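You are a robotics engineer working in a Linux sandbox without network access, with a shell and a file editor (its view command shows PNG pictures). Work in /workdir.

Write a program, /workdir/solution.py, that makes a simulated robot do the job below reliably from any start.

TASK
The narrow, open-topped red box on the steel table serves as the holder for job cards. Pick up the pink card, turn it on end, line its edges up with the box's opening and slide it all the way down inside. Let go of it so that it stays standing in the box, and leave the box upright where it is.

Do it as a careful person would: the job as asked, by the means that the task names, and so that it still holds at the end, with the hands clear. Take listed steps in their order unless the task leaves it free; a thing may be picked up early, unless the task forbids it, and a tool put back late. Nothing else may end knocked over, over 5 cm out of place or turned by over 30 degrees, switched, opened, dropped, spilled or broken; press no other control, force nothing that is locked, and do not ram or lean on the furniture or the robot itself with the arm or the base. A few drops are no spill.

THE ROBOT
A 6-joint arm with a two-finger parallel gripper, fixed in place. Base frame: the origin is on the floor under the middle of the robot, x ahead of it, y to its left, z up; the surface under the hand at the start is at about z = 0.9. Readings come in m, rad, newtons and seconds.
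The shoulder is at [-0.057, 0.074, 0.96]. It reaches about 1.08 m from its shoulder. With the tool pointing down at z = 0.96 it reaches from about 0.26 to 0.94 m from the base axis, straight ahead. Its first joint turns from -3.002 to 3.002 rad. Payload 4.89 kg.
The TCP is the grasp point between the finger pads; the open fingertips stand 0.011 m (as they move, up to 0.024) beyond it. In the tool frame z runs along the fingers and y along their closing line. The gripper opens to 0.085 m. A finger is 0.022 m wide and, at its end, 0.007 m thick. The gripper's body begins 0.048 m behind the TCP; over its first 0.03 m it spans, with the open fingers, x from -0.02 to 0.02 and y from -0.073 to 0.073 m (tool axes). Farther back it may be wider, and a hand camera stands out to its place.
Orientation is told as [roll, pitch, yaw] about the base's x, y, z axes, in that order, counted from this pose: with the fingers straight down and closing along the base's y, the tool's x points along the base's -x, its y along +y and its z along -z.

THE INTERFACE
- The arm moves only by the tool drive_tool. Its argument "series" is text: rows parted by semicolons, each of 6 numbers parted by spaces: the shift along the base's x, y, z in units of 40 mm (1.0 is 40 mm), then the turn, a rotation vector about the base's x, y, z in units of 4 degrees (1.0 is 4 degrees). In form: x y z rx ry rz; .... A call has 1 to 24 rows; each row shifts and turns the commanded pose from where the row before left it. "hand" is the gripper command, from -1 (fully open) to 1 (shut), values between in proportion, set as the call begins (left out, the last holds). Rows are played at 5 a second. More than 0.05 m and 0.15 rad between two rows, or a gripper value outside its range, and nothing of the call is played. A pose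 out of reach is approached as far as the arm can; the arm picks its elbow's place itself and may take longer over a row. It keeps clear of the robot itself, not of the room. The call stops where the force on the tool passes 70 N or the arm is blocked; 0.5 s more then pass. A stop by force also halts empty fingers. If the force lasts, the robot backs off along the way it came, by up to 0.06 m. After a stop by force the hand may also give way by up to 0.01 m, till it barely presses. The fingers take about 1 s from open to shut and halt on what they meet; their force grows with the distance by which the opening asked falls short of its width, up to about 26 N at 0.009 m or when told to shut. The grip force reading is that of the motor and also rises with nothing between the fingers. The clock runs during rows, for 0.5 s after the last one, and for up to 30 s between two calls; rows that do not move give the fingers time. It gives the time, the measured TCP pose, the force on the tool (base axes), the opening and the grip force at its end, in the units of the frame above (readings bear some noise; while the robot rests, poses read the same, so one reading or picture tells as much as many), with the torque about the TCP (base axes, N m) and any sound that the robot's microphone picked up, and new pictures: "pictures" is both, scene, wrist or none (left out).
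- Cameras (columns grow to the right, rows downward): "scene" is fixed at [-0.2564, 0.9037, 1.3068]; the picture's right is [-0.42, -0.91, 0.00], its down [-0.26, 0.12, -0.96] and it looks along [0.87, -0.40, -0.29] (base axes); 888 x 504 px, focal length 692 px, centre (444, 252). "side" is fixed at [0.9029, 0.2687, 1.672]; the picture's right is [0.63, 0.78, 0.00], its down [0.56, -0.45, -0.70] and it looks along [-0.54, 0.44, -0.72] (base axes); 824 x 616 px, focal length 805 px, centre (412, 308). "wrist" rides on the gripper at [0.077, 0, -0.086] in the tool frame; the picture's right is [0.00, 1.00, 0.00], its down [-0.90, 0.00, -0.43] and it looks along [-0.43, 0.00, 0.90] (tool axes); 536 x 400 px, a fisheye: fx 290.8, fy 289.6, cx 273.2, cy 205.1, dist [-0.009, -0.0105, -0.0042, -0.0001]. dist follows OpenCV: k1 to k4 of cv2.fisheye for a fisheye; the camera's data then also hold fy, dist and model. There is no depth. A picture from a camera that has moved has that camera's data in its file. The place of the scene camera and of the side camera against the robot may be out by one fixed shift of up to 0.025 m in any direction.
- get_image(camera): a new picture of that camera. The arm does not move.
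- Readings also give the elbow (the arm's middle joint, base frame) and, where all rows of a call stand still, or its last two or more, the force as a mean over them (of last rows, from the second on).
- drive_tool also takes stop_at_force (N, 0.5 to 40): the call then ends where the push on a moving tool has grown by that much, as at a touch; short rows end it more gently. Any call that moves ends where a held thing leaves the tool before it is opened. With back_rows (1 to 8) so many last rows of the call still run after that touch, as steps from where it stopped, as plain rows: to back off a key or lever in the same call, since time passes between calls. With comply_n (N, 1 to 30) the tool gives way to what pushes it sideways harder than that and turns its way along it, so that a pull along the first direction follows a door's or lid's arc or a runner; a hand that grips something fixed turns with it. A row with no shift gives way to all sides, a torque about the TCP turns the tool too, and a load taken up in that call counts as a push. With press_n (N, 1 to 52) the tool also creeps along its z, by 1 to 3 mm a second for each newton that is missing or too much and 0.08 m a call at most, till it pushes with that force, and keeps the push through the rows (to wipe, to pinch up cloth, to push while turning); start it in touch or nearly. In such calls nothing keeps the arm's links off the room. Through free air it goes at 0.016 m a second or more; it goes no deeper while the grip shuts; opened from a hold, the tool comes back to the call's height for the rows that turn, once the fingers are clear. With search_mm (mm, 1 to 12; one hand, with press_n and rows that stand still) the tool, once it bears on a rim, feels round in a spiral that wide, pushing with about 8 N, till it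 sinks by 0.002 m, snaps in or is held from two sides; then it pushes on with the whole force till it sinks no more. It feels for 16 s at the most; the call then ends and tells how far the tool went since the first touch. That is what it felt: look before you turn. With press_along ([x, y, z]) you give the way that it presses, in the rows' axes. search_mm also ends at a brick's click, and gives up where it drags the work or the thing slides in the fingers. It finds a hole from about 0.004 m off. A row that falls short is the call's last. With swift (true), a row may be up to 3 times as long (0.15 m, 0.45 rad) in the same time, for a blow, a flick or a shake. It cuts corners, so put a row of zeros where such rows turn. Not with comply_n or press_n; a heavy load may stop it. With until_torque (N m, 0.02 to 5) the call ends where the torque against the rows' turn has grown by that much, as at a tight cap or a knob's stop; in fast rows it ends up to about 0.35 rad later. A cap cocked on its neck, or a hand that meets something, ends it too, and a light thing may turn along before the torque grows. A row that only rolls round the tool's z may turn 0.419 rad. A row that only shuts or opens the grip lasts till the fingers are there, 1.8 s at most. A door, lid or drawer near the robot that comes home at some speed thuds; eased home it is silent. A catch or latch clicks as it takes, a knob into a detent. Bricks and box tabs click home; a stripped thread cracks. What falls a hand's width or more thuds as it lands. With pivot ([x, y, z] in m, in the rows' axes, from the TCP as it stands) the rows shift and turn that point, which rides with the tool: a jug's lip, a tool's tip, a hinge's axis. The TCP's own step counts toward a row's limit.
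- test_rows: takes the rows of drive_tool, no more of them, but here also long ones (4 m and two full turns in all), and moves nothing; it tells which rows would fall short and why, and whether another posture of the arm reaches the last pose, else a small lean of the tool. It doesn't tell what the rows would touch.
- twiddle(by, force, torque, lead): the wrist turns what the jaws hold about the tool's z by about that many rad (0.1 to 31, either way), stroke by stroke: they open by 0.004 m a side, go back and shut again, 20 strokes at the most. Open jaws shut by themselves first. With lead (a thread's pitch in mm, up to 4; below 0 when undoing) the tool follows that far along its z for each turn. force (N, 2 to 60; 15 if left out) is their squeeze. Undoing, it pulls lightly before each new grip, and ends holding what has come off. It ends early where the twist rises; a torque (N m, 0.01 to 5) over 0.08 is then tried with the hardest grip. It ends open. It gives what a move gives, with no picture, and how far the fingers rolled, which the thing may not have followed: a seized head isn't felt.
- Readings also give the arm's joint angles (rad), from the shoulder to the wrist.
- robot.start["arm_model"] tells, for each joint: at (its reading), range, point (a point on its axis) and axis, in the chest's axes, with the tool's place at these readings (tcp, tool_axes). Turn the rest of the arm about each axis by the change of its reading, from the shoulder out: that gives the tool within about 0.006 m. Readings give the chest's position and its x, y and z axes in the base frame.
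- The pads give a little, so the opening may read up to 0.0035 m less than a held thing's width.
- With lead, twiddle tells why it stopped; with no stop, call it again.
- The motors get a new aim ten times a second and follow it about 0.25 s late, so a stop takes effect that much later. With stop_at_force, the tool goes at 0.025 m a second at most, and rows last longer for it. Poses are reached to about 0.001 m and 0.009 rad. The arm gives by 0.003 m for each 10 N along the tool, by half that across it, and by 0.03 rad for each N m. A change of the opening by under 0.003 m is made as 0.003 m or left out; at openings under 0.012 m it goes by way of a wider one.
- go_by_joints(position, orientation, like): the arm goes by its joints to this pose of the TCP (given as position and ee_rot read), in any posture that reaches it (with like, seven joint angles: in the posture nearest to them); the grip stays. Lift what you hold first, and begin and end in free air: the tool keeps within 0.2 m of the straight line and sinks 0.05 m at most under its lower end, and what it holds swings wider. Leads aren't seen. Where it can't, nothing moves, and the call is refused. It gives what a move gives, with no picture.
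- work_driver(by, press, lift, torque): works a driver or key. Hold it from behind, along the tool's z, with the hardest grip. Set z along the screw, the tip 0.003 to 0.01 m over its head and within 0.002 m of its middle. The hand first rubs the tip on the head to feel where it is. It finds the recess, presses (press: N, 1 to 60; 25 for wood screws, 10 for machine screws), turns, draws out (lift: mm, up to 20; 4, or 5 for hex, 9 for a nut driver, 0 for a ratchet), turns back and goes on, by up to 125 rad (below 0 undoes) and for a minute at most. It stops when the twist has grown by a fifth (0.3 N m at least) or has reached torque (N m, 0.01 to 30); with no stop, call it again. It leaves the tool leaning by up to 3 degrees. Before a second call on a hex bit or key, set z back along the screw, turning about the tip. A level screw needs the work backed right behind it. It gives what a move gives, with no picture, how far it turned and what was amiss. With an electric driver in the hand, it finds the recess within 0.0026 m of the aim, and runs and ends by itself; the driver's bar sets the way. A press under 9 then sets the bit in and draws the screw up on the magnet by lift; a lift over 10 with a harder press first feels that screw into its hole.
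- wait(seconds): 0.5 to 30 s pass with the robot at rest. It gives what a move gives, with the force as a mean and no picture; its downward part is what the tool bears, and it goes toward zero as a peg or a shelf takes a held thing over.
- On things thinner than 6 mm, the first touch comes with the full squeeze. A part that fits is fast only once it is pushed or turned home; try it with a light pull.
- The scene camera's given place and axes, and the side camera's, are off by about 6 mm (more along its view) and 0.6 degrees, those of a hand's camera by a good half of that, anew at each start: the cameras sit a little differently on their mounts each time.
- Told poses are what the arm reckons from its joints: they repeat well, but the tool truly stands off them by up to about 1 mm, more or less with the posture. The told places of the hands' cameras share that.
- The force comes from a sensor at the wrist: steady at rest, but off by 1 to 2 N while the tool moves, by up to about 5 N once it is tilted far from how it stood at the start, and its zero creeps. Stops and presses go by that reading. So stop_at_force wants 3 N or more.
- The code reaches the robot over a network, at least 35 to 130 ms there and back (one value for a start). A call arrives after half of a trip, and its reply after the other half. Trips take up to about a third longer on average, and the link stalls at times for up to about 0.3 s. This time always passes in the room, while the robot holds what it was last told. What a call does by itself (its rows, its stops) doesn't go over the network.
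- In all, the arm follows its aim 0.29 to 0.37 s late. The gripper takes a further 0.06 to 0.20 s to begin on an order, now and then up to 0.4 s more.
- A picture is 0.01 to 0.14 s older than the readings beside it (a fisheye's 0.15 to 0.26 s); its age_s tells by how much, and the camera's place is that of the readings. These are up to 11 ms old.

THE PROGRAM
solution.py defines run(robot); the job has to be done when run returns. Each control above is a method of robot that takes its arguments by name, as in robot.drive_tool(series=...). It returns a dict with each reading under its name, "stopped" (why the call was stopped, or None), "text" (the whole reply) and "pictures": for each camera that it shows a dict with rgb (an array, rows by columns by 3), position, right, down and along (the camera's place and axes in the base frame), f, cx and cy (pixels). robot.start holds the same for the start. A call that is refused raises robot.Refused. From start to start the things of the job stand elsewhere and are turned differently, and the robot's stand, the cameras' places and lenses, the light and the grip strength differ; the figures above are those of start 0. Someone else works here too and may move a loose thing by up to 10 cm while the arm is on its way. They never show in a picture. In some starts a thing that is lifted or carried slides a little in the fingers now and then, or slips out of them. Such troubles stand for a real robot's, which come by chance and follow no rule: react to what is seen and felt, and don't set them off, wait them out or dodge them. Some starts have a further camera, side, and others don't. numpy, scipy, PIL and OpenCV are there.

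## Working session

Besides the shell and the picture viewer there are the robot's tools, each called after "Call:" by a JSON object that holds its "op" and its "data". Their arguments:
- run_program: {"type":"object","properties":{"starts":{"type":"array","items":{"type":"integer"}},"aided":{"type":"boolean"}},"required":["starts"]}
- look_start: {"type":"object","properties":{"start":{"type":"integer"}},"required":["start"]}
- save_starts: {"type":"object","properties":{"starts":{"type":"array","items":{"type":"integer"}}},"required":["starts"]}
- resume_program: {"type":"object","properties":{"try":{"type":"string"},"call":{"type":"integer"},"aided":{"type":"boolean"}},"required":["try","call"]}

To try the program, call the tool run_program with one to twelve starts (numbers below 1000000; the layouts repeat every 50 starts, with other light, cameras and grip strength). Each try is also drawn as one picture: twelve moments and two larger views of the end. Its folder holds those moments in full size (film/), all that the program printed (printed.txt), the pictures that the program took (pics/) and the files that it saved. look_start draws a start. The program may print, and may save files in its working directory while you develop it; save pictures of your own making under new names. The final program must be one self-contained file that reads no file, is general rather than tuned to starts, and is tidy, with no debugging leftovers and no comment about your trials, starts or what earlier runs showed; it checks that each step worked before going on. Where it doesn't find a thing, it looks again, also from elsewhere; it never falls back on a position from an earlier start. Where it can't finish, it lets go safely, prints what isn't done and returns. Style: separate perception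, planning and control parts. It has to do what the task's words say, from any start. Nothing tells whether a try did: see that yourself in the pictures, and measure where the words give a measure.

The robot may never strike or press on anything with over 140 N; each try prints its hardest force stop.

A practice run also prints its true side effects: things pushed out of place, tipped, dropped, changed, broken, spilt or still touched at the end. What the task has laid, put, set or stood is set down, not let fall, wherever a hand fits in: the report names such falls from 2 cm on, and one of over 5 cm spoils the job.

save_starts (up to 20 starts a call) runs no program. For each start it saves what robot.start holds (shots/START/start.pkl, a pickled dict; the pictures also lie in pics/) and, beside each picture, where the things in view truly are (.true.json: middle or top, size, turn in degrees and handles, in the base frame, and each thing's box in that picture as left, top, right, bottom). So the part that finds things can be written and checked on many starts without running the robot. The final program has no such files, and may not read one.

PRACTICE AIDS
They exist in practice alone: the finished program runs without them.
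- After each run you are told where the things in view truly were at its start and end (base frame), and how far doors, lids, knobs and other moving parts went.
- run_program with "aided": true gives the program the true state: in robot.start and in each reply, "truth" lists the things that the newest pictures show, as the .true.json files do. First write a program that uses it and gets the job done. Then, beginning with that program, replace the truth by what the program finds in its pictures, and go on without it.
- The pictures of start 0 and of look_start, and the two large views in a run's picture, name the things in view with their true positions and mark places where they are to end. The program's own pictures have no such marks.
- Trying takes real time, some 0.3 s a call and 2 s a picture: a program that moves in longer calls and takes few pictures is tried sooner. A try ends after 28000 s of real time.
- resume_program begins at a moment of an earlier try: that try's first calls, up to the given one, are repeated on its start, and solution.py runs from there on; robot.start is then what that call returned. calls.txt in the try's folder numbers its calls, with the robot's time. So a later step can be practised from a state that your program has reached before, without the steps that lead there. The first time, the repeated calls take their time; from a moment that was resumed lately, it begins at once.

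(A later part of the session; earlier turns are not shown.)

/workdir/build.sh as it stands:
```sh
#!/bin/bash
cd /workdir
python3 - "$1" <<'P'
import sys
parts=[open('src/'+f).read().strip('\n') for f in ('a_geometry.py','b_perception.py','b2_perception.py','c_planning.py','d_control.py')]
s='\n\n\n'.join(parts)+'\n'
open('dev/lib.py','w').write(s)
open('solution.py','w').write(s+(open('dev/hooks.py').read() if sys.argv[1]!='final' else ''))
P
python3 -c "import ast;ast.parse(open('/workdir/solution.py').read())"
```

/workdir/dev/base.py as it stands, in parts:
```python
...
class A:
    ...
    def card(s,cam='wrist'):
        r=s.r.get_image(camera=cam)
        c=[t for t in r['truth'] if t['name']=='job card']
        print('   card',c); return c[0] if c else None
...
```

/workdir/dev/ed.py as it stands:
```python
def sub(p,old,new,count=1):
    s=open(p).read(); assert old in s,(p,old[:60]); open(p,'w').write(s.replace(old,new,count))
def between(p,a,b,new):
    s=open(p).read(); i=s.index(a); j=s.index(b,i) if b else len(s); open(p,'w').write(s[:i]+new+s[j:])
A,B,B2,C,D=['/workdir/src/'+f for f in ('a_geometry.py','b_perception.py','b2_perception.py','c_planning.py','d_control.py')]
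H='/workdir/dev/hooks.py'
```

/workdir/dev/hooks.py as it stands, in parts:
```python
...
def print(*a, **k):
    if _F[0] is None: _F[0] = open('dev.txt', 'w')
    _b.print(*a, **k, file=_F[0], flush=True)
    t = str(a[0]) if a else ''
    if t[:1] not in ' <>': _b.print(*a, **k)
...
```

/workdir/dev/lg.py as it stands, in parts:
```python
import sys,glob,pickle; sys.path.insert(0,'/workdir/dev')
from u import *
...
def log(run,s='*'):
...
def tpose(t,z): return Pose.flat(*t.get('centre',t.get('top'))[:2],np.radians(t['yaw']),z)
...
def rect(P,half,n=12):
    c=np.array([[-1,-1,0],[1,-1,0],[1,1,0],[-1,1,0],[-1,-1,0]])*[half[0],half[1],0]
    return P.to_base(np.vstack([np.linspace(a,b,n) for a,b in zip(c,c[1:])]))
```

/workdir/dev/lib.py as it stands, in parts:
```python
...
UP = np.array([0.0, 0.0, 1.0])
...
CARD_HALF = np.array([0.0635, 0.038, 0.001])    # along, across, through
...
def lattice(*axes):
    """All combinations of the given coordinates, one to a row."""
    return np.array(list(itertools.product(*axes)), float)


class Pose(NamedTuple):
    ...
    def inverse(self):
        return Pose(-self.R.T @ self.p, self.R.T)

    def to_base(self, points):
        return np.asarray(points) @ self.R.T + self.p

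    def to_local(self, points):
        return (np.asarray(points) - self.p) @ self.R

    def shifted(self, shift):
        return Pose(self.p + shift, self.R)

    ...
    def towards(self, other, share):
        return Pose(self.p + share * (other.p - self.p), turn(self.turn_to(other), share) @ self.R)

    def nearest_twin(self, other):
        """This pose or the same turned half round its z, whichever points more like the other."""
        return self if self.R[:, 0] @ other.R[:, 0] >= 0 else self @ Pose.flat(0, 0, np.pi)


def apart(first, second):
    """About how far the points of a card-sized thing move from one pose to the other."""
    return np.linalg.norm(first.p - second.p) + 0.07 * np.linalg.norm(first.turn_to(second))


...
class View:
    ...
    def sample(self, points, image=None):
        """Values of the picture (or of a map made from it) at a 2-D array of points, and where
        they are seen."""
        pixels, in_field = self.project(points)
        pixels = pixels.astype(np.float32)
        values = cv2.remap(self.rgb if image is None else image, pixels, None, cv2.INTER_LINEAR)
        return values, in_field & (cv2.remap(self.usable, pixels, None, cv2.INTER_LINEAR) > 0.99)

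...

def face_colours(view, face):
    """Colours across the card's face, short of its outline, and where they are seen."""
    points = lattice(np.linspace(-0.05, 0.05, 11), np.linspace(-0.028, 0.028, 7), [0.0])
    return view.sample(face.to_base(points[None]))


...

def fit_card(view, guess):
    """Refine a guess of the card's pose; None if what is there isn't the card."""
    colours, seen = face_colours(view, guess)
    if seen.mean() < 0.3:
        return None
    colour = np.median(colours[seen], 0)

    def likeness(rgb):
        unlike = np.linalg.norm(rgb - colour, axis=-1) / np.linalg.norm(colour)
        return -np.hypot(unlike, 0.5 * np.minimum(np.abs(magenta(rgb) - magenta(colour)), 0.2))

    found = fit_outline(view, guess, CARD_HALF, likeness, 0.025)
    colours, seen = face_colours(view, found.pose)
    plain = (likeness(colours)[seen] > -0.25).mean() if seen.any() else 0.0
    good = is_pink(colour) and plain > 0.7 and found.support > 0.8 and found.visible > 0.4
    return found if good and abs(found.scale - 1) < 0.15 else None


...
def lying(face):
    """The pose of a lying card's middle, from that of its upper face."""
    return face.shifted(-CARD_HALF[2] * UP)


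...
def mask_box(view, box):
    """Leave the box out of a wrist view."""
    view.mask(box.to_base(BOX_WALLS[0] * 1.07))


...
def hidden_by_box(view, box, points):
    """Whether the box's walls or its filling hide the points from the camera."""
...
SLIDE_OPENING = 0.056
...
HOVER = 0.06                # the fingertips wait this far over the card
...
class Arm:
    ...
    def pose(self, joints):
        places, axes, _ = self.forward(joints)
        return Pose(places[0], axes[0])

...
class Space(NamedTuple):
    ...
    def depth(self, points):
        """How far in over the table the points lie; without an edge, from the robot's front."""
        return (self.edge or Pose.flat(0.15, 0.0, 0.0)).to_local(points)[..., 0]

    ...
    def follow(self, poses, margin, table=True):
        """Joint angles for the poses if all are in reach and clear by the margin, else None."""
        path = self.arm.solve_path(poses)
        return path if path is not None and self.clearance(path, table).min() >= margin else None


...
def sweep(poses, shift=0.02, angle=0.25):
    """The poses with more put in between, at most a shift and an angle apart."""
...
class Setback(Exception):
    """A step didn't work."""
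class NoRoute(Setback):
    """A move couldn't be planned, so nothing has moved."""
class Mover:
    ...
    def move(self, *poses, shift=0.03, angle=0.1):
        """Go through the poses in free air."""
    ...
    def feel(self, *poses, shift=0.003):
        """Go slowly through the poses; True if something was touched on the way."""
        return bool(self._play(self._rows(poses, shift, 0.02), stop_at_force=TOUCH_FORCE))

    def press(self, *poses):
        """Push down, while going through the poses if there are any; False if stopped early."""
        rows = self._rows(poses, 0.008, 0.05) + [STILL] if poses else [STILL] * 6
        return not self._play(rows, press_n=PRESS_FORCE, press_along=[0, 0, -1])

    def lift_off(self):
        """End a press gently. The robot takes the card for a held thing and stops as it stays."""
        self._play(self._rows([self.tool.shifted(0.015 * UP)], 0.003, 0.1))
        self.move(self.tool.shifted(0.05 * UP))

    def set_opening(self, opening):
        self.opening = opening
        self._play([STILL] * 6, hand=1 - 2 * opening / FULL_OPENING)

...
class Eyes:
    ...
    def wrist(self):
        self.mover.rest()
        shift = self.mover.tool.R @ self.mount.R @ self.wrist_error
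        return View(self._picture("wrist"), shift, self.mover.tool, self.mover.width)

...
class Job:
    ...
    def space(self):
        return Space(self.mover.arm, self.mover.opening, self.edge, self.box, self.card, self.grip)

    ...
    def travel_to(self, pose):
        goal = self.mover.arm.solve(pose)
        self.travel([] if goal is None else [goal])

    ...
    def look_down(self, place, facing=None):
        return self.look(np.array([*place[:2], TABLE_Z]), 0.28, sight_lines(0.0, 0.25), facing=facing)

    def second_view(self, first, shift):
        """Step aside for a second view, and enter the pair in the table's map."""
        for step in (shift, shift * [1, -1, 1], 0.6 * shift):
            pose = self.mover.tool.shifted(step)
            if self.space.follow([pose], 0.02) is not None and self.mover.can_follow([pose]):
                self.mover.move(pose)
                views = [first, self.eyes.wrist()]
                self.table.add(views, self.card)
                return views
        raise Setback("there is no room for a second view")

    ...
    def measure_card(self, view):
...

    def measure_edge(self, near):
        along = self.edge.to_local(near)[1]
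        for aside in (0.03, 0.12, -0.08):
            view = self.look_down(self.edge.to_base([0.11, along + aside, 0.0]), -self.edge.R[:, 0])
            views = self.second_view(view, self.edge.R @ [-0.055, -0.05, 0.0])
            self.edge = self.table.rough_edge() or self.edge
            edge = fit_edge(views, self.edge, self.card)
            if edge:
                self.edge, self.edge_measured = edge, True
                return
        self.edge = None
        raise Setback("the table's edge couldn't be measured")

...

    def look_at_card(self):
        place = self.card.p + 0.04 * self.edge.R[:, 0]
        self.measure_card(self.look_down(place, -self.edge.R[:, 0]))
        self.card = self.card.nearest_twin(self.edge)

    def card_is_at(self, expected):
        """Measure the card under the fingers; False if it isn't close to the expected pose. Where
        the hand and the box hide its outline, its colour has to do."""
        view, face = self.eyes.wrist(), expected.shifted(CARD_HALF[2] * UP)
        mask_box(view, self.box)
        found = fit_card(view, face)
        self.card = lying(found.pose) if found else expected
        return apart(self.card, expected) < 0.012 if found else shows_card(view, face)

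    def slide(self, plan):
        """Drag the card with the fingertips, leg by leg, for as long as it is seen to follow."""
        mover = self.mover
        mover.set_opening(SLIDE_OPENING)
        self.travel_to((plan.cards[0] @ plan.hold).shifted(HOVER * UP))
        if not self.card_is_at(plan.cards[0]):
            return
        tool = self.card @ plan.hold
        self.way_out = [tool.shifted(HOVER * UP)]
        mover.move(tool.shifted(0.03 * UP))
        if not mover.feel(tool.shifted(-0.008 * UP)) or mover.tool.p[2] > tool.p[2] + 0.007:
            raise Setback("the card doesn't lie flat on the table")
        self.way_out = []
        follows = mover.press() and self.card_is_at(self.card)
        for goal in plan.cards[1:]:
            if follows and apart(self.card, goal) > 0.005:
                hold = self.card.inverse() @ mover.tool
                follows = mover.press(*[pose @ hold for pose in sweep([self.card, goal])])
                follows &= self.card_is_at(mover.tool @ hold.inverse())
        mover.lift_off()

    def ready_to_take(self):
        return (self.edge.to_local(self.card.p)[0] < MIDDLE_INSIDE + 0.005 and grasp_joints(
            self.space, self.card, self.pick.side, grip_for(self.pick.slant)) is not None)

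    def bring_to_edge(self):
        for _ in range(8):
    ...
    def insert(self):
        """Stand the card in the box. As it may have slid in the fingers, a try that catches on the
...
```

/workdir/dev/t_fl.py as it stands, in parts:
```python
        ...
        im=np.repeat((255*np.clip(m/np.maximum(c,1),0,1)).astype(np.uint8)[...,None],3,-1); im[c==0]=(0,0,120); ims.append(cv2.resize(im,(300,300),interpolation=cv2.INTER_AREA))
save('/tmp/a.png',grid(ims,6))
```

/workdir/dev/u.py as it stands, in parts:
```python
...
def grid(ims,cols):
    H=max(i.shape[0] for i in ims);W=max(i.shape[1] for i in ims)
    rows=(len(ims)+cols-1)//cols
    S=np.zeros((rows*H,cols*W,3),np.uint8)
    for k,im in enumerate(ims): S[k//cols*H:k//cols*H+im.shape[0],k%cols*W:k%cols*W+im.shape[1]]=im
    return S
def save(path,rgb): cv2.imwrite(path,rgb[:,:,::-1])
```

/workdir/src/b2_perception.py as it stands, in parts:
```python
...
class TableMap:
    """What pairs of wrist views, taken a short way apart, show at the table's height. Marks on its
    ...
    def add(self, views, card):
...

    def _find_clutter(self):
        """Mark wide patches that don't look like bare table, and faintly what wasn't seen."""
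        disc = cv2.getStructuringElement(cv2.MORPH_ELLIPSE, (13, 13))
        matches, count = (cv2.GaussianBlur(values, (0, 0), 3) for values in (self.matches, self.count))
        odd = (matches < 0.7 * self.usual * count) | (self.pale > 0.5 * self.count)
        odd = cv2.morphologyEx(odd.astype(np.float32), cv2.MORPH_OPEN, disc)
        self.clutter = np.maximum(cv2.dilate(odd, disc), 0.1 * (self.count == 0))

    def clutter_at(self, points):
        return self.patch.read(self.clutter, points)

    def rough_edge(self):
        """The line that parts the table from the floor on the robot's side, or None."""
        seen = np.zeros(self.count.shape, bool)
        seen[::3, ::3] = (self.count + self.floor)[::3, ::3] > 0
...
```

Call:
{"op": "run_program", "data": {"starts": [104,106,108,110,112,113,114,115,116,117,118,101], "aided": true}}

```text
start 104: the program ran to its end; ended at 176 s after 129 calls; force stops 0; side effects: none; picture: runs/030_start104/film.png
truly, at the start (base frame, m): job card middle [0.479, 0.494, 0.901], turned -166.0 degrees; tea box top [0.706, 0.519, 0.903], turned -10.0 degrees; type plate middle [0.6, 0.394, 0.902], turned 0.0 degrees; steel setting plate middle [0.517, -0.009, 0.909], turned -4.0 degrees; vernier caliper middle [0.603, -0.028, 0.92], turned 29.0 degrees; caliper slide middle [0.501, -0.075, 0.923], slid to 0.0 (shut 0.0, open 0.14)
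truly, at the end (base frame, m): job card middle [0.713, 0.543, 0.966], turned 80.0 degrees; tea box top [0.706, 0.519, 0.903], turned -10.0 degrees; tea box middle [0.706, 0.519, 0.939], turned -10.0 degrees; type plate middle [0.6, 0.394, 0.902], turned 0.0 degrees; fixture power switch middle [0.995, 0.65, 1.024], turned to 0.0 degrees (shut 0.0, open 90.0)
truly, parts that move: caliper slide slides from 0 (shut) to 140 (open) mm: 0 at the start, 0 to 0 on the way, 0 at the end; arbor press lever turns from 0 (shut) to 85 (open) degrees: -0 at the start, -0 to -0 on the way, -0 at the end; fixture power switch turns from 0 (shut) to 90 (open) degrees: 0 at the start, 0 to 0 on the way, 0 at the end; arbor press ram slides from 0 (shut) to 42 (open) mm: -0 at the start, -0 to -0 on the way, -0 at the end; fixture test button slides from 0 (shut) to 5 (open) mm: -0 at the start, -0 to -0 on the way, -0 at the end
Done: the card stands in the box.
END tilt 97 [0.903, 1.029]

start 106: the program ran to its end; ended at 213 s after 141 calls; force stops 0; side effects: none; picture: runs/030_start106/film.png
truly, at the start (base frame, m): job card middle [0.669, 0.093, 0.901], turned 126.0 degrees; tea box top [0.58, 0.614, 0.903], turned -167.0 degrees; type plate middle [0.7, 0.223, 0.902], turned 0.0 degrees; steel setting plate middle [0.617, -0.18, 0.909], turned -4.0 degrees; vernier caliper middle [0.703, -0.199, 0.92], turned 29.0 degrees; caliper slide middle [0.601, -0.246, 0.923], slid to 0.0 (shut 0.0, open 0.14)
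truly, at the end (base frame, m): job card middle [0.578, 0.639, 0.966], turned 104.0 degrees; tea box top [0.58, 0.614, 0.903], turned -167.0 degrees; tea box middle [0.58, 0.614, 0.939], turned -167.0 degrees
truly, parts that move: caliper slide slides from 0 (shut) to 140 (open) mm: 0 at the start, 0 to 0 on the way, 0 at the end
Done: the card stands in the box.
END tilt 96 [0.903, 1.03]

start 108: the program ran to its end; ended at 152 s after 95 calls; force stops 0; side effects: none; picture: runs/030_start108/film.png
truly, at the start (base frame, m): job card middle [0.342, 0.367, 0.901], turned 120.0 degrees; tea box top [0.619, 0.521, 0.903], turned -165.0 degrees
truly, at the end (base frame, m): job card middle [0.616, 0.546, 0.966], turned 105.0 degrees; tea box top [0.619, 0.521, 0.903], turned -165.0 degrees; tea box middle [0.619, 0.521, 0.939], turned -165.0 degrees; type plate middle [0.65, 0.335, 0.902], turned 0.0 degrees
truly, parts that move: arbor press lever turns from 0 (shut) to 85 (open) degrees: -0 at the start, -0 to -0 on the way, -0 at the end
Done: the card stands in the box.
END tilt 97 [0.903, 1.029]

start 110: the program ran to its end; ended at 176 s after 120 calls; force stops 0; side effects: none; picture: runs/030_start110/film.png
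truly, at the start (base frame, m): job card middle [0.598, -0.216, 0.901], turned 118.0 degrees; tea box top [0.786, 0.29, 0.903], turned 119.0 degrees; tea box middle [0.786, 0.29, 0.939], turned 119.0 degrees
truly, at the end (base frame, m): job card middle [0.766, 0.277, 0.966], turned -151.0 degrees; tea box top [0.786, 0.29, 0.903], turned 119.0 degrees; tea box middle [0.786, 0.29, 0.939], turned 119.0 degrees; type plate middle [0.849, -0.17, 0.902], turned 0.0 degrees
truly, parts that move: caliper slide slides from 0 (shut) to 140 (open) mm: 0 at the start, 0 to 0 on the way, 0 at the end; fixture test button slides from 0 (shut) to 5 (open) mm: -0 at the start, -0 to -0 on the way, -0 at the end; fixture power switch turns from 0 (shut) to 90 (open) degrees: 0 at the start, 0 to 0 on the way, 0 at the end
Done: the card stands in the box.
END tilt 99 [0.903, 1.029]

start 112: the program ran to its end; ended at 153 s after 105 calls; force stops 0; side effects: none; picture: runs/030_start112/film.png
truly, at the start (base frame, m): job card middle [0.422, 0.256, 0.901], turned -12.0 degrees; tea box top [0.569, 0.711, 0.903], turned 51.0 degrees; caliper slide middle [0.58, -0.039, 0.923], slid to 0.0 (shut 0.0, open 0.14); vernier caliper middle [0.682, 0.008, 0.92], turned 29.0 degrees; steel setting plate middle [0.596, 0.027, 0.909], turned -4.0 degrees
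truly, at the end (base frame, m): job card middle [0.547, 0.724, 0.966], turned -39.0 degrees; tea box top [0.569, 0.711, 0.903], turned 51.0 degrees; tea box middle [0.569, 0.711, 0.939], turned 51.0 degrees; type plate middle [0.679, 0.43, 0.902], turned 0.0 degrees
truly, parts that move: caliper slide slides from 0 (shut) to 140 (open) mm: 0 at the start, 0 to 0 on the way, 0 at the end; fixture power switch turns from 0 (shut) to 90 (open) degrees: 0 at the start, 0 to 0 on the way, 0 at the end
Done: the card stands in the box.
END tilt 97 [0.903, 1.029]

start 113: the program ran to its end; ended at 177 s after 120 calls; force stops 0; side effects: none; picture: runs/030_start113/film.png
truly, at the start (base frame, m): job card middle [0.422, 0.444, 0.901], turned -153.0 degrees; tea box top [0.583, 0.724, 0.903], turned 55.0 degrees; steel setting plate middle [0.517, -0.039, 0.909], turned -4.0 degrees; vernier caliper middle [0.603, -0.058, 0.92], turned 29.0 degrees; caliper slide middle [0.501, -0.105, 0.923], slid to 0.0 (shut 0.0, open 0.14); type plate middle [0.6, 0.363, 0.902], turned 0.0 degrees
truly, at the end (base frame, m): job card middle [0.563, 0.738, 0.966], turned 146.0 degrees; tea box top [0.583, 0.724, 0.903], turned 55.0 degrees; tea box middle [0.583, 0.724, 0.939], turned 55.0 degrees; type plate middle [0.6, 0.363, 0.902], turned 0.0 degrees
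truly, parts that move: caliper slide slides from 0 (shut) to 140 (open) mm: 0 at the start, 0 to 0 on the way, 0 at the end; fixture power switch turns from 0 (shut) to 90 (open) degrees: 0 at the start, 0 to 0 on the way, 0 at the end; fixture test button slides from 0 (shut) to 5 (open) mm: -0 at the start, -0 to -0 on the way, -0 at the end
Done: the card stands in the box.
END tilt 97 [0.903, 1.029]

start 114: the program ran to its end; ended at 147 s after 97 calls; force stops 0; side effects: none; picture: runs/030_start114/film.png
truly, at the start (base frame, m): job card middle [0.317, 0.512, 0.901], turned -72.0 degrees; tea box top [0.403, 0.734, 0.903], turned -90.0 degrees; type plate middle [0.6, 0.37, 0.902], turned 0.0 degrees; steel setting plate middle [0.517, -0.033, 0.909], turned -4.0 degrees; vernier caliper middle [0.603, -0.052, 0.92], turned 29.0 degrees; caliper slide middle [0.501, -0.099, 0.923], slid to 0.0 (shut 0.0, open 0.14)
truly, at the end (base frame, m): job card middle [0.379, 0.741, 0.966], turned 1.0 degrees; tea box top [0.403, 0.734, 0.903], turned -90.0 degrees; tea box middle [0.403, 0.734, 0.939], turned -90.0 degrees; type plate middle [0.6, 0.37, 0.902], turned 0.0 degrees
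truly, parts that move: caliper slide slides from 0 (shut) to 140 (open) mm: 0 at the start, 0 to 0 on the way, 0 at the end
Done: the card stands in the box.
END tilt 100 [0.903, 1.028]

start 115: the program ran to its end; ended at 242 s after 156 calls; force stops 0; side effects: none; picture: runs/030_start115/film.png
truly, at the start (base frame, m): job card middle [0.339, 0.311, 0.901], turned 75.0 degrees; tea box top [0.343, 0.703, 0.903], turned 38.0 degrees; type plate middle [0.65, 0.447, 0.902], turned 0.0 degrees; steel setting plate middle [0.567, 0.044, 0.909], turned -4.0 degrees; tea box middle [0.343, 0.703, 0.939], turned 38.0 degrees
truly, at the end (base frame, m): job card middle [0.33, 0.724, 0.966], turned -52.0 degrees; tea box top [0.343, 0.703, 0.903], turned 38.0 degrees; tea box middle [0.343, 0.703, 0.939], turned 38.0 degrees
truly, parts that move: caliper slide slides from 0 (shut) to 140 (open) mm: 0 at the start, 0 to 0 on the way, 0 at the end
Setback: a move was stopped (stopped in row 11: the held thing left the tool; the commanded pose is now the measured one).
Done: the card stands in the box.
END tilt 97 [0.903, 1.029]

start 116: the program ran to its end; ended at 181 s after 132 calls; force stops 0; side effects: type plate was pushed out of place; picture: runs/030_start116/film.png
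truly, at the start (base frame, m): job card middle [0.353, 0.543, 0.901], turned 0.0 degrees; vernier caliper middle [0.534, 0.008, 0.92], turned 29.0 degrees; steel setting plate middle [0.448, 0.027, 0.909], turned -4.0 degrees; caliper slide middle [0.432, -0.039, 0.923], slid to 0.0 (shut 0.0, open 0.14); type plate middle [0.531, 0.43, 0.902], turned 0.0 degrees
truly, at the end (base frame, m): job card middle [0.601, 0.707, 0.966], turned 3.0 degrees; tea box top [0.625, 0.709, 0.903], turned 92.0 degrees; tea box middle [0.625, 0.709, 0.939], turned 92.0 degrees; type plate middle [0.55, 0.381, 0.902], turned 42.0 degrees
truly, parts that move: caliper slide slides from 0 (shut) to 140 (open) mm: 0 at the start, 0 to 0 on the way, 0 at the end; fixture power switch turns from 0 (shut) to 90 (open) degrees: 0 at the start, 0 to 0 on the way, 0 at the end; fixture test button slides from 0 (shut) to 5 (open) mm: -0 at the start, -0 to -0 on the way, -0 at the end
Done: the card stands in the box.
END tilt 97 [0.903, 1.029]

start 117: the program ran to its end; ended at 668 s after 479 calls; force stops 0; side effects: job card on the floor; job card was dropped, not set down; picture: runs/030_start117/film.png
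truly, at the start (base frame, m): job card middle [0.435, 0.255, 0.901], turned 13.0 degrees
truly, at the end (base frame, m): tea box top [0.38, 0.598, 0.903], turned -29.0 degrees; caliper slide middle [0.501, -0.122, 0.923], slid to 0.0 (shut 0.0, open 0.14)
truly, parts that move: caliper slide slides from 0 (shut) to 140 (open) mm: 0 at the start, 0 to 0 on the way, 0 at the end
Setback: a move was stopped (stopped in row 16: the held thing left the tool; the commanded pose is now the measured one).
Setback: the card isn't where it was.
Setback: the card wasn't found.
Setback: the card wasn't found.
Setback: the card wasn't found.
Setback: the card wasn't found.
Setback: the card wasn't found.
Setback: the card wasn't found.
Setback: the card wasn't found.
Setback: the card wasn't found.
Not done: the card isn't seen standing in the box.
END tilt 180 [0.0, 0.002]

start 118: the program ran to its end; ended at 382 s after 243 calls; force stops 0; side effects: none; picture: runs/030_start118/film.png
truly, at the start (base frame, m): job card middle [0.388, 0.443, 0.901], turned 115.0 degrees; tea box top [0.635, 0.878, 0.903], turned -91.0 degrees
truly, at the end (base frame, m): job card middle [0.611, 0.879, 0.966], turned -1.0 degrees; tea box top [0.635, 0.878, 0.903], turned -91.0 degrees; tea box middle [0.635, 0.878, 0.939], turned -91.0 degrees
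truly, parts that move: fixture power switch turns from 0 (shut) to 90 (open) degrees: 0 at the start, 0 to 0 on the way, 0 at the end; fixture test button slides from 0 (shut) to 5 (open) mm: -0 at the start, -0 to -0 on the way, -0 at the end
Setback: a move was stopped (stopped in row 20: the held thing left the tool; the commanded pose is now the measured one).
Done: the card stands in the box.
END tilt 101 [0.903, 1.028]

start 101: the program ran to its end; ended at 415 s after 271 calls; force stops 0; side effects: none; picture: runs/030_start101/film.png
truly, at the start (base frame, m): job card middle [0.299, 0.314, 0.901], turned -72.0 degrees; tea box top [0.53, 0.412, 0.903], turned 86.0 degrees; tea box middle [0.53, 0.412, 0.939], turned 86.0 degrees
truly, at the end (base frame, m): job card middle [0.505, 0.409, 0.966], turned 176.0 degrees; tea box top [0.53, 0.412, 0.903], turned 86.0 degrees; tea box middle [0.53, 0.412, 0.939], turned 86.0 degrees; type plate middle [0.6, 0.237, 0.902], turned 0.0 degrees
Setback: a move was stopped (stopped in row 11: the held thing left the tool; the commanded pose is now the measured one).
Setback: a move was stopped (stopped in row 12: the held thing left the tool; the commanded pose is now the measured one).
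Done: the card stands in the box.
END tilt 98 [0.903, 1.029]
```

```bash
cd /workdir; grep  "plan_approach\|TRUE job" runs/030_start116/dev.txt | head -16 | cut -c1-200; echo; n=$(grep -n "Setback" runs/030_start117/dev.txt | sed -n 1p | cut -d: -f1); sed -n "$((n-16)),$((n+34))p" runs/030_start117/dev.txt | grep -v "picture\|^<\|^>" | cut -c1-190; grep "plan_approach" runs/030_start117/dev.txt | cut -c1-200
```

```text
      TRUE job card [0.353 0.543 0.901] yaw 0.0 tilt 0 [0.9, 0.902] 
    plan_approach pick c2.64 y0.44 yaw6 sl42 s1 slide cost 2.69 hold 180 (0.352 0.541 1) (0.359 0.472 3) (0.348 0.471 3) (0.350 0.451 6) (0.266 0.442 6)
    plan_approach pick c2.06 y0.51 yaw-1 sl42 s1 slide cost 4.75 hold 180 (0.352 0.541 1) (0.352 0.541 1) (0.292 0.538 -1) (0.294 0.508 -1) (0.250 0.506 -1)
      TRUE job card [0.424 0.545 0.901] yaw 0.0 tilt 0 [0.9, 0.902] 
      TRUE job card [0.448 0.546 0.901] yaw 0.0 tilt 0 [0.9, 0.902] 
    plan_approach pick c2.35 y0.42 yaw-1 sl42 s1 slide cost 8.34 hold 180 (0.444 0.545 1) (0.451 0.405 -0) (0.300 0.398 -0) (0.298 0.418 -1) (0.255 0.415 -1)
      TRUE job card [0.449 0.546 0.901] yaw 0.0 tilt 0 [0.9, 0.902] 
      TRUE job card [0.454 0.417 0.901] yaw 1.0 tilt 0 [0.9, 0.902] 
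      TRUE job card [0.454 0.416 0.901] yaw 1.0 tilt 0 [0.9, 0.902] 
      TRUE job card [0.308 0.4   0.901] yaw -2.0 tilt 0 [0.9, 0.902] 
      TRUE job card [0.305 0.406 0.901] yaw -1.0 tilt 0 [0.9, 0.902] 
      TRUE job card [0.305 0.407 0.901] yaw -1.0 tilt 0 [0.9, 0.902] 
    plan_approach pick c2.14 y0.43 yaw-1 sl42 s1 slide cost 0.74 hold 180 (0.304 0.406 -1) (0.304 0.406 -1) (0.299 0.406 -1) (0.298 0.436 -1) (0.254 0.434 -1)
      TRUE job card [0.306 0.407 0.901] yaw -1.0 tilt 0 [0.9, 0.902] 
      TRUE job card [0.301 0.436 0.901] yaw -2.0 tilt 0 [0.9, 0.902] 
      TRUE job card [0.258 0.437 0.901] yaw -2.0 tilt 0 [0.9, 0.902] 

    #79 t109.6 rows6 {'hand': 1.0} [0.2034, 0.4078, 0.9021] F [0.3, 1.2, -3.9] w 0.0024 34.9  
      TRUE job card [0.254 0.399 0.902] yaw -1.0 tilt 0 [0.901, 0.903] 
    #80 t111.3 rows5  [0.2034, 0.4076, 0.978] F [0.1, 1.3, -4.5] w 0.0024 34.9  
      TRUE job card [0.254 0.398 0.978] yaw -1.0 tilt 0 [0.977, 0.979] INHAND [-0.2 -0.3  0.1] ext 0.002
      TRUE job card [0.254 0.399 0.978] yaw -1.0 tilt 0 [0.977, 0.979] 
    #82 t117.3 rows24  [0.3836, 0.4137, 1.0019] F [-1.4, 0.7, -0.7] w 0.0024 34.9  
      TRUE job card [0.393 0.363 1.   ] yaw -80.0 tilt 94 [0.955, 1.046] INHAND [-0.1 -0.3 -0.1] ext 0.091
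    #83 t121.1 rows24  [0.397, 0.4797, 1.0164] F [-0.3, -0.6, -0.8] w 0.0 33.4 stopped in row 16: the held thing left the tool; the commanded pose is now the measured one 
      TRUE job card [0.446 0.412 0.901] yaw -132.0 tilt 180 [0.9, 0.902] INHAND [ 42.4 -94.8  31.9] ext 0.095
Setback: a move was stopped (stopped in row 16: the held thing left the tool; the commanded pose is now the measured one).
    #84 t123.4 rows6 {'hand': 0.58} [0.3971, 0.4797, 1.0163] F [-0.1, -0.2, -1.1] w 0.018 0.0  
    #85 t125.1 rows5  [0.3971, 0.4796, 1.057] F [-0.6, -0.2, -0.9] w 0.018 0.1  
    #87 t127.9 rows9  [0.2649, 0.5642, 1.1329] F [1.4, -0.4, -1.9] w 0.018 0.1  
    #91 t131.9 rows9  [0.3647, 0.4857, 1.1378] F [0.2, 0.5, -1.4] w 0.018 0.1  
    #95 t136.8 rows14  [0.4678, 0.5036, 1.1267] F [-1.0, 2.0, 0.1] w 0.018 0.1  
    #103 t146.9 rows24  [0.5098, 0.4315, 1.0768] F [-1.5, 1.0, 0.6] w 0.018 0.0  
    #104 t149.1 rows7  [0.5199, 0.4131, 1.0694] F [-2.1, 1.6, 0.9] w 0.018 0.0  
    #108 t153.4 rows10  [0.4362, 0.4694, 1.13] F [0.7, 1.1, -1.6] w 0.018 0.0  
    plan_approach pick c1.77 y0.40 yaw-1 sl42 s1 slide cost 0.74 hold 180 (0.446 0.411 48) (0.446 0.411 48) (0.299 0.404 -1) (0.299 0.404 -1) (0.255 0.402 -1)
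    plan_approach pick c2.03 y0.34 yaw1 sl42 s1 slide cost 2.51 hold 180 (0.435 0.254 13) (0.435 0.254 13) (0.301 0.252 13) (0.299 0.342 1) (0.255 0.341 1)
    plan_approach pick c2.08 y0.40 yaw-1 sl42 s1 slide cost 1.98 hold 180 (0.435 0.254 13) (0.428 0.394 13) (0.300 0.389 -1) (0.300 0.399 -1) (0.256 0.397 -1)
    plan_approach pick c1.77 y0.40 yaw-1 sl42 s1 slide cost 0.74 hold 180 (0.446 0.411 48) (0.446 0.411 48) (0.299 0.404 -1) (0.299 0.404 -1) (0.255 0.402 -1)
```

```bash
cd /workdir; n=$(grep -n "Setback" runs/030_start117/dev.txt | sed -n 2p | cut -d: -f1); sed -n "$((n-30)),$((n))p" runs/030_start117/dev.txt | grep -v "picture\|^>" | cut -c1-180; cat > dev/t_cl.py <<'E'
import sys,time; sys.path.insert(0,'/workdir/dev')
from lg import *
ims=[]
for run,s in eval(sys.argv[1]):
    L,_=log(run,s)
    es=[e for e in L if {'survey','measure_edge'}&set(e['step'])]
    tm=TableMap(es[0]['job']['card'].p)
    for a,b in zip(es,es[1:]):
        if b['step'][-1]=='second_view': tm.add([a['view'],b['view']],b['job']['card'])
    m=np.clip(tm.matches/np.maximum(tm.count,1),0,1); im=np.repeat((255*m).astype(np.uint8)[...,None],3,-1); im[tm.count==0]=(0,0,120)
    im[...,1][tm.clutter>0.5]//=2; im[...,0][tm.clutter>0.5]=255
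    tp=[e['T']['type plate'] for e in L if 'type plate' in e['T']]
    if tp:
        for p in rect(tpose(tp[0],0.9),np.array(tp[0]['size'])/2,5):
            q=(tm.patch.plane.to_local(p)+0.6)/0.002; cv2.circle(im,(int(q[0]),int(q[1])),1,(0,255,0),-1)
        print(tp[0]['size'])
    ims.append(im[100:500,100:500])
    if len(eval(sys.argv[1]))==1: ims+=[e['pic']['rgb'][:,68:468] for e in L if e['step'][-1]=='look' and 'look_at_card' in e['step']][:2]
save('/tmp/a.png',grid(ims,4))
E
python dev/t_cl.py "[(30,116)]"
```

```text
<<<<< card_is_at cpu 0.0 | card err -20.1 47.9 mm 0.4 deg | box err -0.5 1.7 mm -0.2 deg | edge 0.2571 2.57 depth 0.2068 | werr [0.9353 1.426 ]
    #121 t176.9 rows20 {'press_n': 11.0} [0.3199, 0.4034, 0.9164] F [3.4, 1.2, 8.9] w 0.0592 3.1  
      TRUE job card [0.277 0.373 0.901] yaw 180.0 tilt 180 [0.9, 0.902] 
<<<<< card_is_at cpu 0.0 | card err 22.3 32.8 mm -1.5 deg | box err -0.5 1.7 mm -0.2 deg | edge 0.2571 2.57 depth 0.0601 | werr [0.9353 1.426 ]
    #124 t179.3 rows2 {'press_n': 11.0} [0.3193, 0.4032, 0.9168] F [1.3, 0.8, 9.2] w 0.0588 2.4  
      TRUE job card [0.276 0.371 0.901] yaw 180.0 tilt 180 [0.9, 0.902] 
<<<<< card_is_at cpu 0.0 | card err 22.8 34.3 mm -1.6 deg | box err -0.5 1.7 mm -0.2 deg | edge 0.2571 2.57 depth 0.0596 | werr [0.9353 1.426 ]
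    #127 t182.7 rows7 {'press_n': 11.0} [0.2757, 0.3993, 0.9157] F [3.9, 0.3, 9.8] w 0.0592 2.1  
      TRUE job card [0.234 0.37  0.901] yaw 180.0 tilt 180 [0.9, 0.902] 
<<<<< card_is_at cpu 0.0 | card err 21.3 31.2 mm -1.2 deg | box err -0.5 1.7 mm -0.2 deg | edge 0.2571 2.57 depth 0.0160 | werr [0.9353 1.426 ]
    #130 t185.9 rows6  [0.2746, 0.3985, 0.9266] F [-0.4, -0.2, -0.3] w 0.0559 0.0  
      TRUE job card [0.232 0.363 0.9  ] yaw 179.0 tilt 173 [0.89, 0.909] 
    #131 t187.2 rows3  [0.2746, 0.3987, 0.9773] F [-0.2, 0.0, 0.3] w 0.0559 0.0  
      TRUE job card [0.25  0.358 0.001] yaw -140.0 tilt 180 [0.0, 0.002] 
<<<< slide cpu 0.2 | card err 5.3 43.2 mm -41.2 deg | box err -0.5 1.7 mm -0.2 deg | edge 0.2571 2.57 depth 0.0160 | werr [0.9353 1.426 ]
    #133 t188.9 rows4  [0.2846, 0.4042, 1.0719] F [-0.7, 0.4, 0.4] w 0.0559 0.0  
<<<< look_at_card cpu 0.2 | card err 5.3 43.2 mm -41.2 deg | box err -0.5 1.7 mm -0.2 deg | edge 0.2571 2.57 depth 0.0160 | werr [0.9353 1.426 ]
<<< bring_to_edge cpu 2.7 | card err 5.3 43.2 mm -41.2 deg | box err -0.5 1.7 mm -0.2 deg | edge 0.2571 2.57 depth 0.0160 | werr [0.9353 1.426 ]
<< take_from_table cpu 4.4 | card err 5.3 43.2 mm -41.2 deg | box err -0.5 1.7 mm -0.2 deg | edge 0.2571 2.57 depth 0.0160 | werr [0.9353 1.426 ]
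< attempt cpu 5.4 | card err 5.3 43.2 mm -41.2 deg | box err -0.5 1.7 mm -0.2 deg | edge 0.2571 2.57 depth 0.0160 | werr [0.9353 1.426 ]
Setback: the card isn't where it was.
[0.07, 0.04, 0.005]
```

View /tmp/a.png

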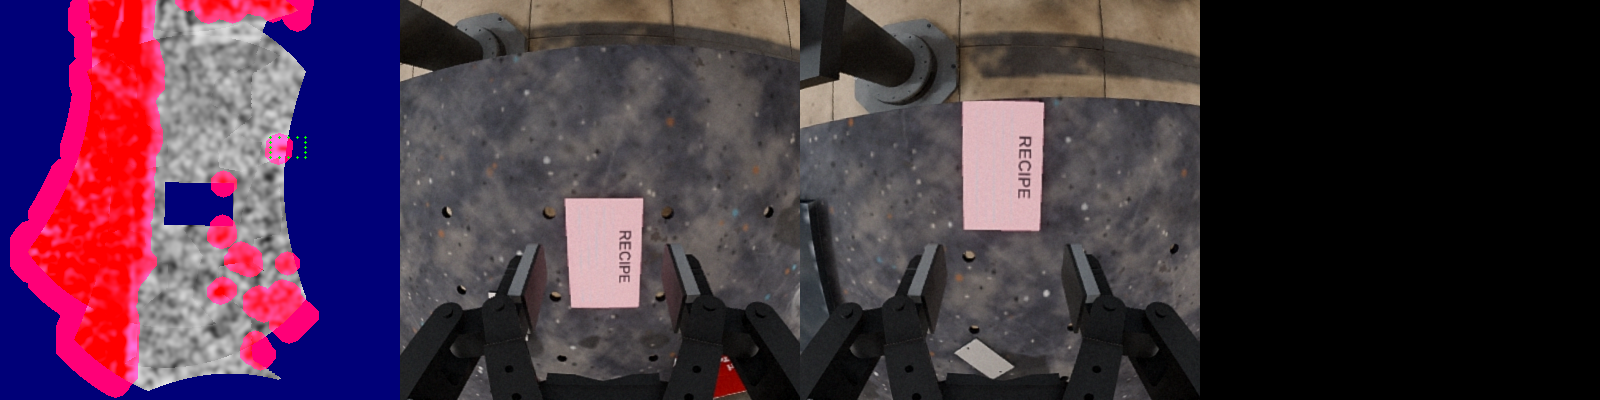

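```bash
cd /workdir; python - <<'E'
import sys; sys.path.insert(0,'dev')
from ed import *
between(B,"def face_colours(","    if seen.mean() < 0.3:",'''def fit_card(view, guess):
    """Refine a guess of the card's pose; None if what is there isn't the card."""
    face = lattice(np.linspace(-0.05, 0.05, 11), np.linspace(-0.028, 0.028, 7), [0.0])[None]
    colours, seen = view.sample(guess.to_base(face))
''')
sub(B,"    colours, seen = face_colours(view, found.pose)\n","    colours, seen = view.sample(found.pose.to_base(face))\n")
between(B2,"    def _find_clutter(self):","    def clutter_at(",'''    def _find_clutter(self):
        """Rate places by the risk of sliding over them: pale things most, then wide raised ones,
        then what wasn't seen. The holes in the top are too small to count."""
        def blobs(marked, cells):
            disc = cv2.getStructuringElement(cv2.MORPH_ELLIPSE, (cells, cells))
            return cv2.dilate(cv2.morphologyEx(marked.astype(np.float32), cv2.MORPH_OPEN, disc),
                              np.ones((9, 9)))

        matches, count = (cv2.GaussianBlur(values, (0, 0), 3) for values in (self.matches, self.count))
        self.clutter = np.maximum.reduce([10.0 * blobs(self.pale > 0.4 * self.count, 11),
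                                          1.5 * blobs(matches < 0.55 * self.usual * count, 23),
                                          0.2 * (self.count == 0)])

''')
between(D,"    def look_at_card(self):","    def ready_to_take(",'''    def look_at_card(self):
        """Measure the card and, if it has far to go, map the table on its way."""
        view = self.look_down(self.card.p + 0.04 * self.edge.R[:, 0], -self.edge.R[:, 0])
        self.measure_card(view)
        self.card = self.card.nearest_twin(self.edge)
        if self.space.depth(self.card.p) > 0.1:
            with contextlib.suppress(NoRoute):
                self.second_view(view, self.edge.R @ [-0.055, -0.05, 0.0])

    def card_stayed(self):
        """Measure the card under the fingers; False if it isn't seen close to where it should be."""
        view, expected = self.eyes.wrist(), self.card
        mask_box(view, self.box)
        found = fit_card(view, expected.shifted(CARD_HALF[2] * UP))
        self.card = lying(found.pose) if found else expected
        return bool(found) and apart(self.card, expected) < 0.012

    def drag(self, goal):
        hold = self.card.inverse() @ self.mover.tool
        went = self.mover.press(*[pose @ hold for pose in sweep([self.card, goal])])
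        self.card = self.mover.tool @ hold.inverse()
        return went

    def drag_into_view(self, goal):
        """If the box hides the card's outline, take one short step that keeps far from the edge."""
        corners = self.card.to_base(lattice([-1, 1], [-1, 1], [0]) * CARD_HALF)
        step = self.card.towards(goal, min(1.0, 0.04 / apart(self.card, goal)))
        if hidden_by_box(self.eyes.wrist(), self.box, corners).any() and self.space.depth(step.p) > 0.08:
            self.drag(step)

    def slide(self, plan):
        """Drag the card with the fingertips, leg by leg, for as long as it is seen to follow."""
        mover = self.mover
        mover.set_opening(SLIDE_OPENING)
        self.card = plan.cards[0]
        self.travel_to((self.card @ plan.hold).shifted(HOVER * UP))
        if not self.card_stayed():
            return
        tool = self.card @ plan.hold
        self.way_out = [tool.shifted(HOVER * UP)]
        mover.move(tool.shifted(0.03 * UP))
        if not mover.feel(tool.shifted(-0.008 * UP)) or mover.tool.p[2] > tool.p[2] + 0.007:
            raise Setback("the card doesn't lie flat on the table")
        self.way_out = []
        for goal in plan.cards[1:] if mover.press() else []:
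            if apart(self.card, goal) < 0.005:
                continue
            if not self.card_stayed():
                self.drag_into_view(goal)
                break
            if not self.drag(goal):
                break
        mover.lift_off()

''')
sub(D,'raise Setback("there is no room for a second view")','raise NoRoute("there is no room for a second view")')
E
./build.sh dev; python dev/t_cl.py "[(30,116),(30,104),(30,106),(30,110),(30,112),(30,113),(30,101),(29,119),(29,107),(28,105),(29,129),(29,102)]" >/dev/null
```

```text
(no output)
```

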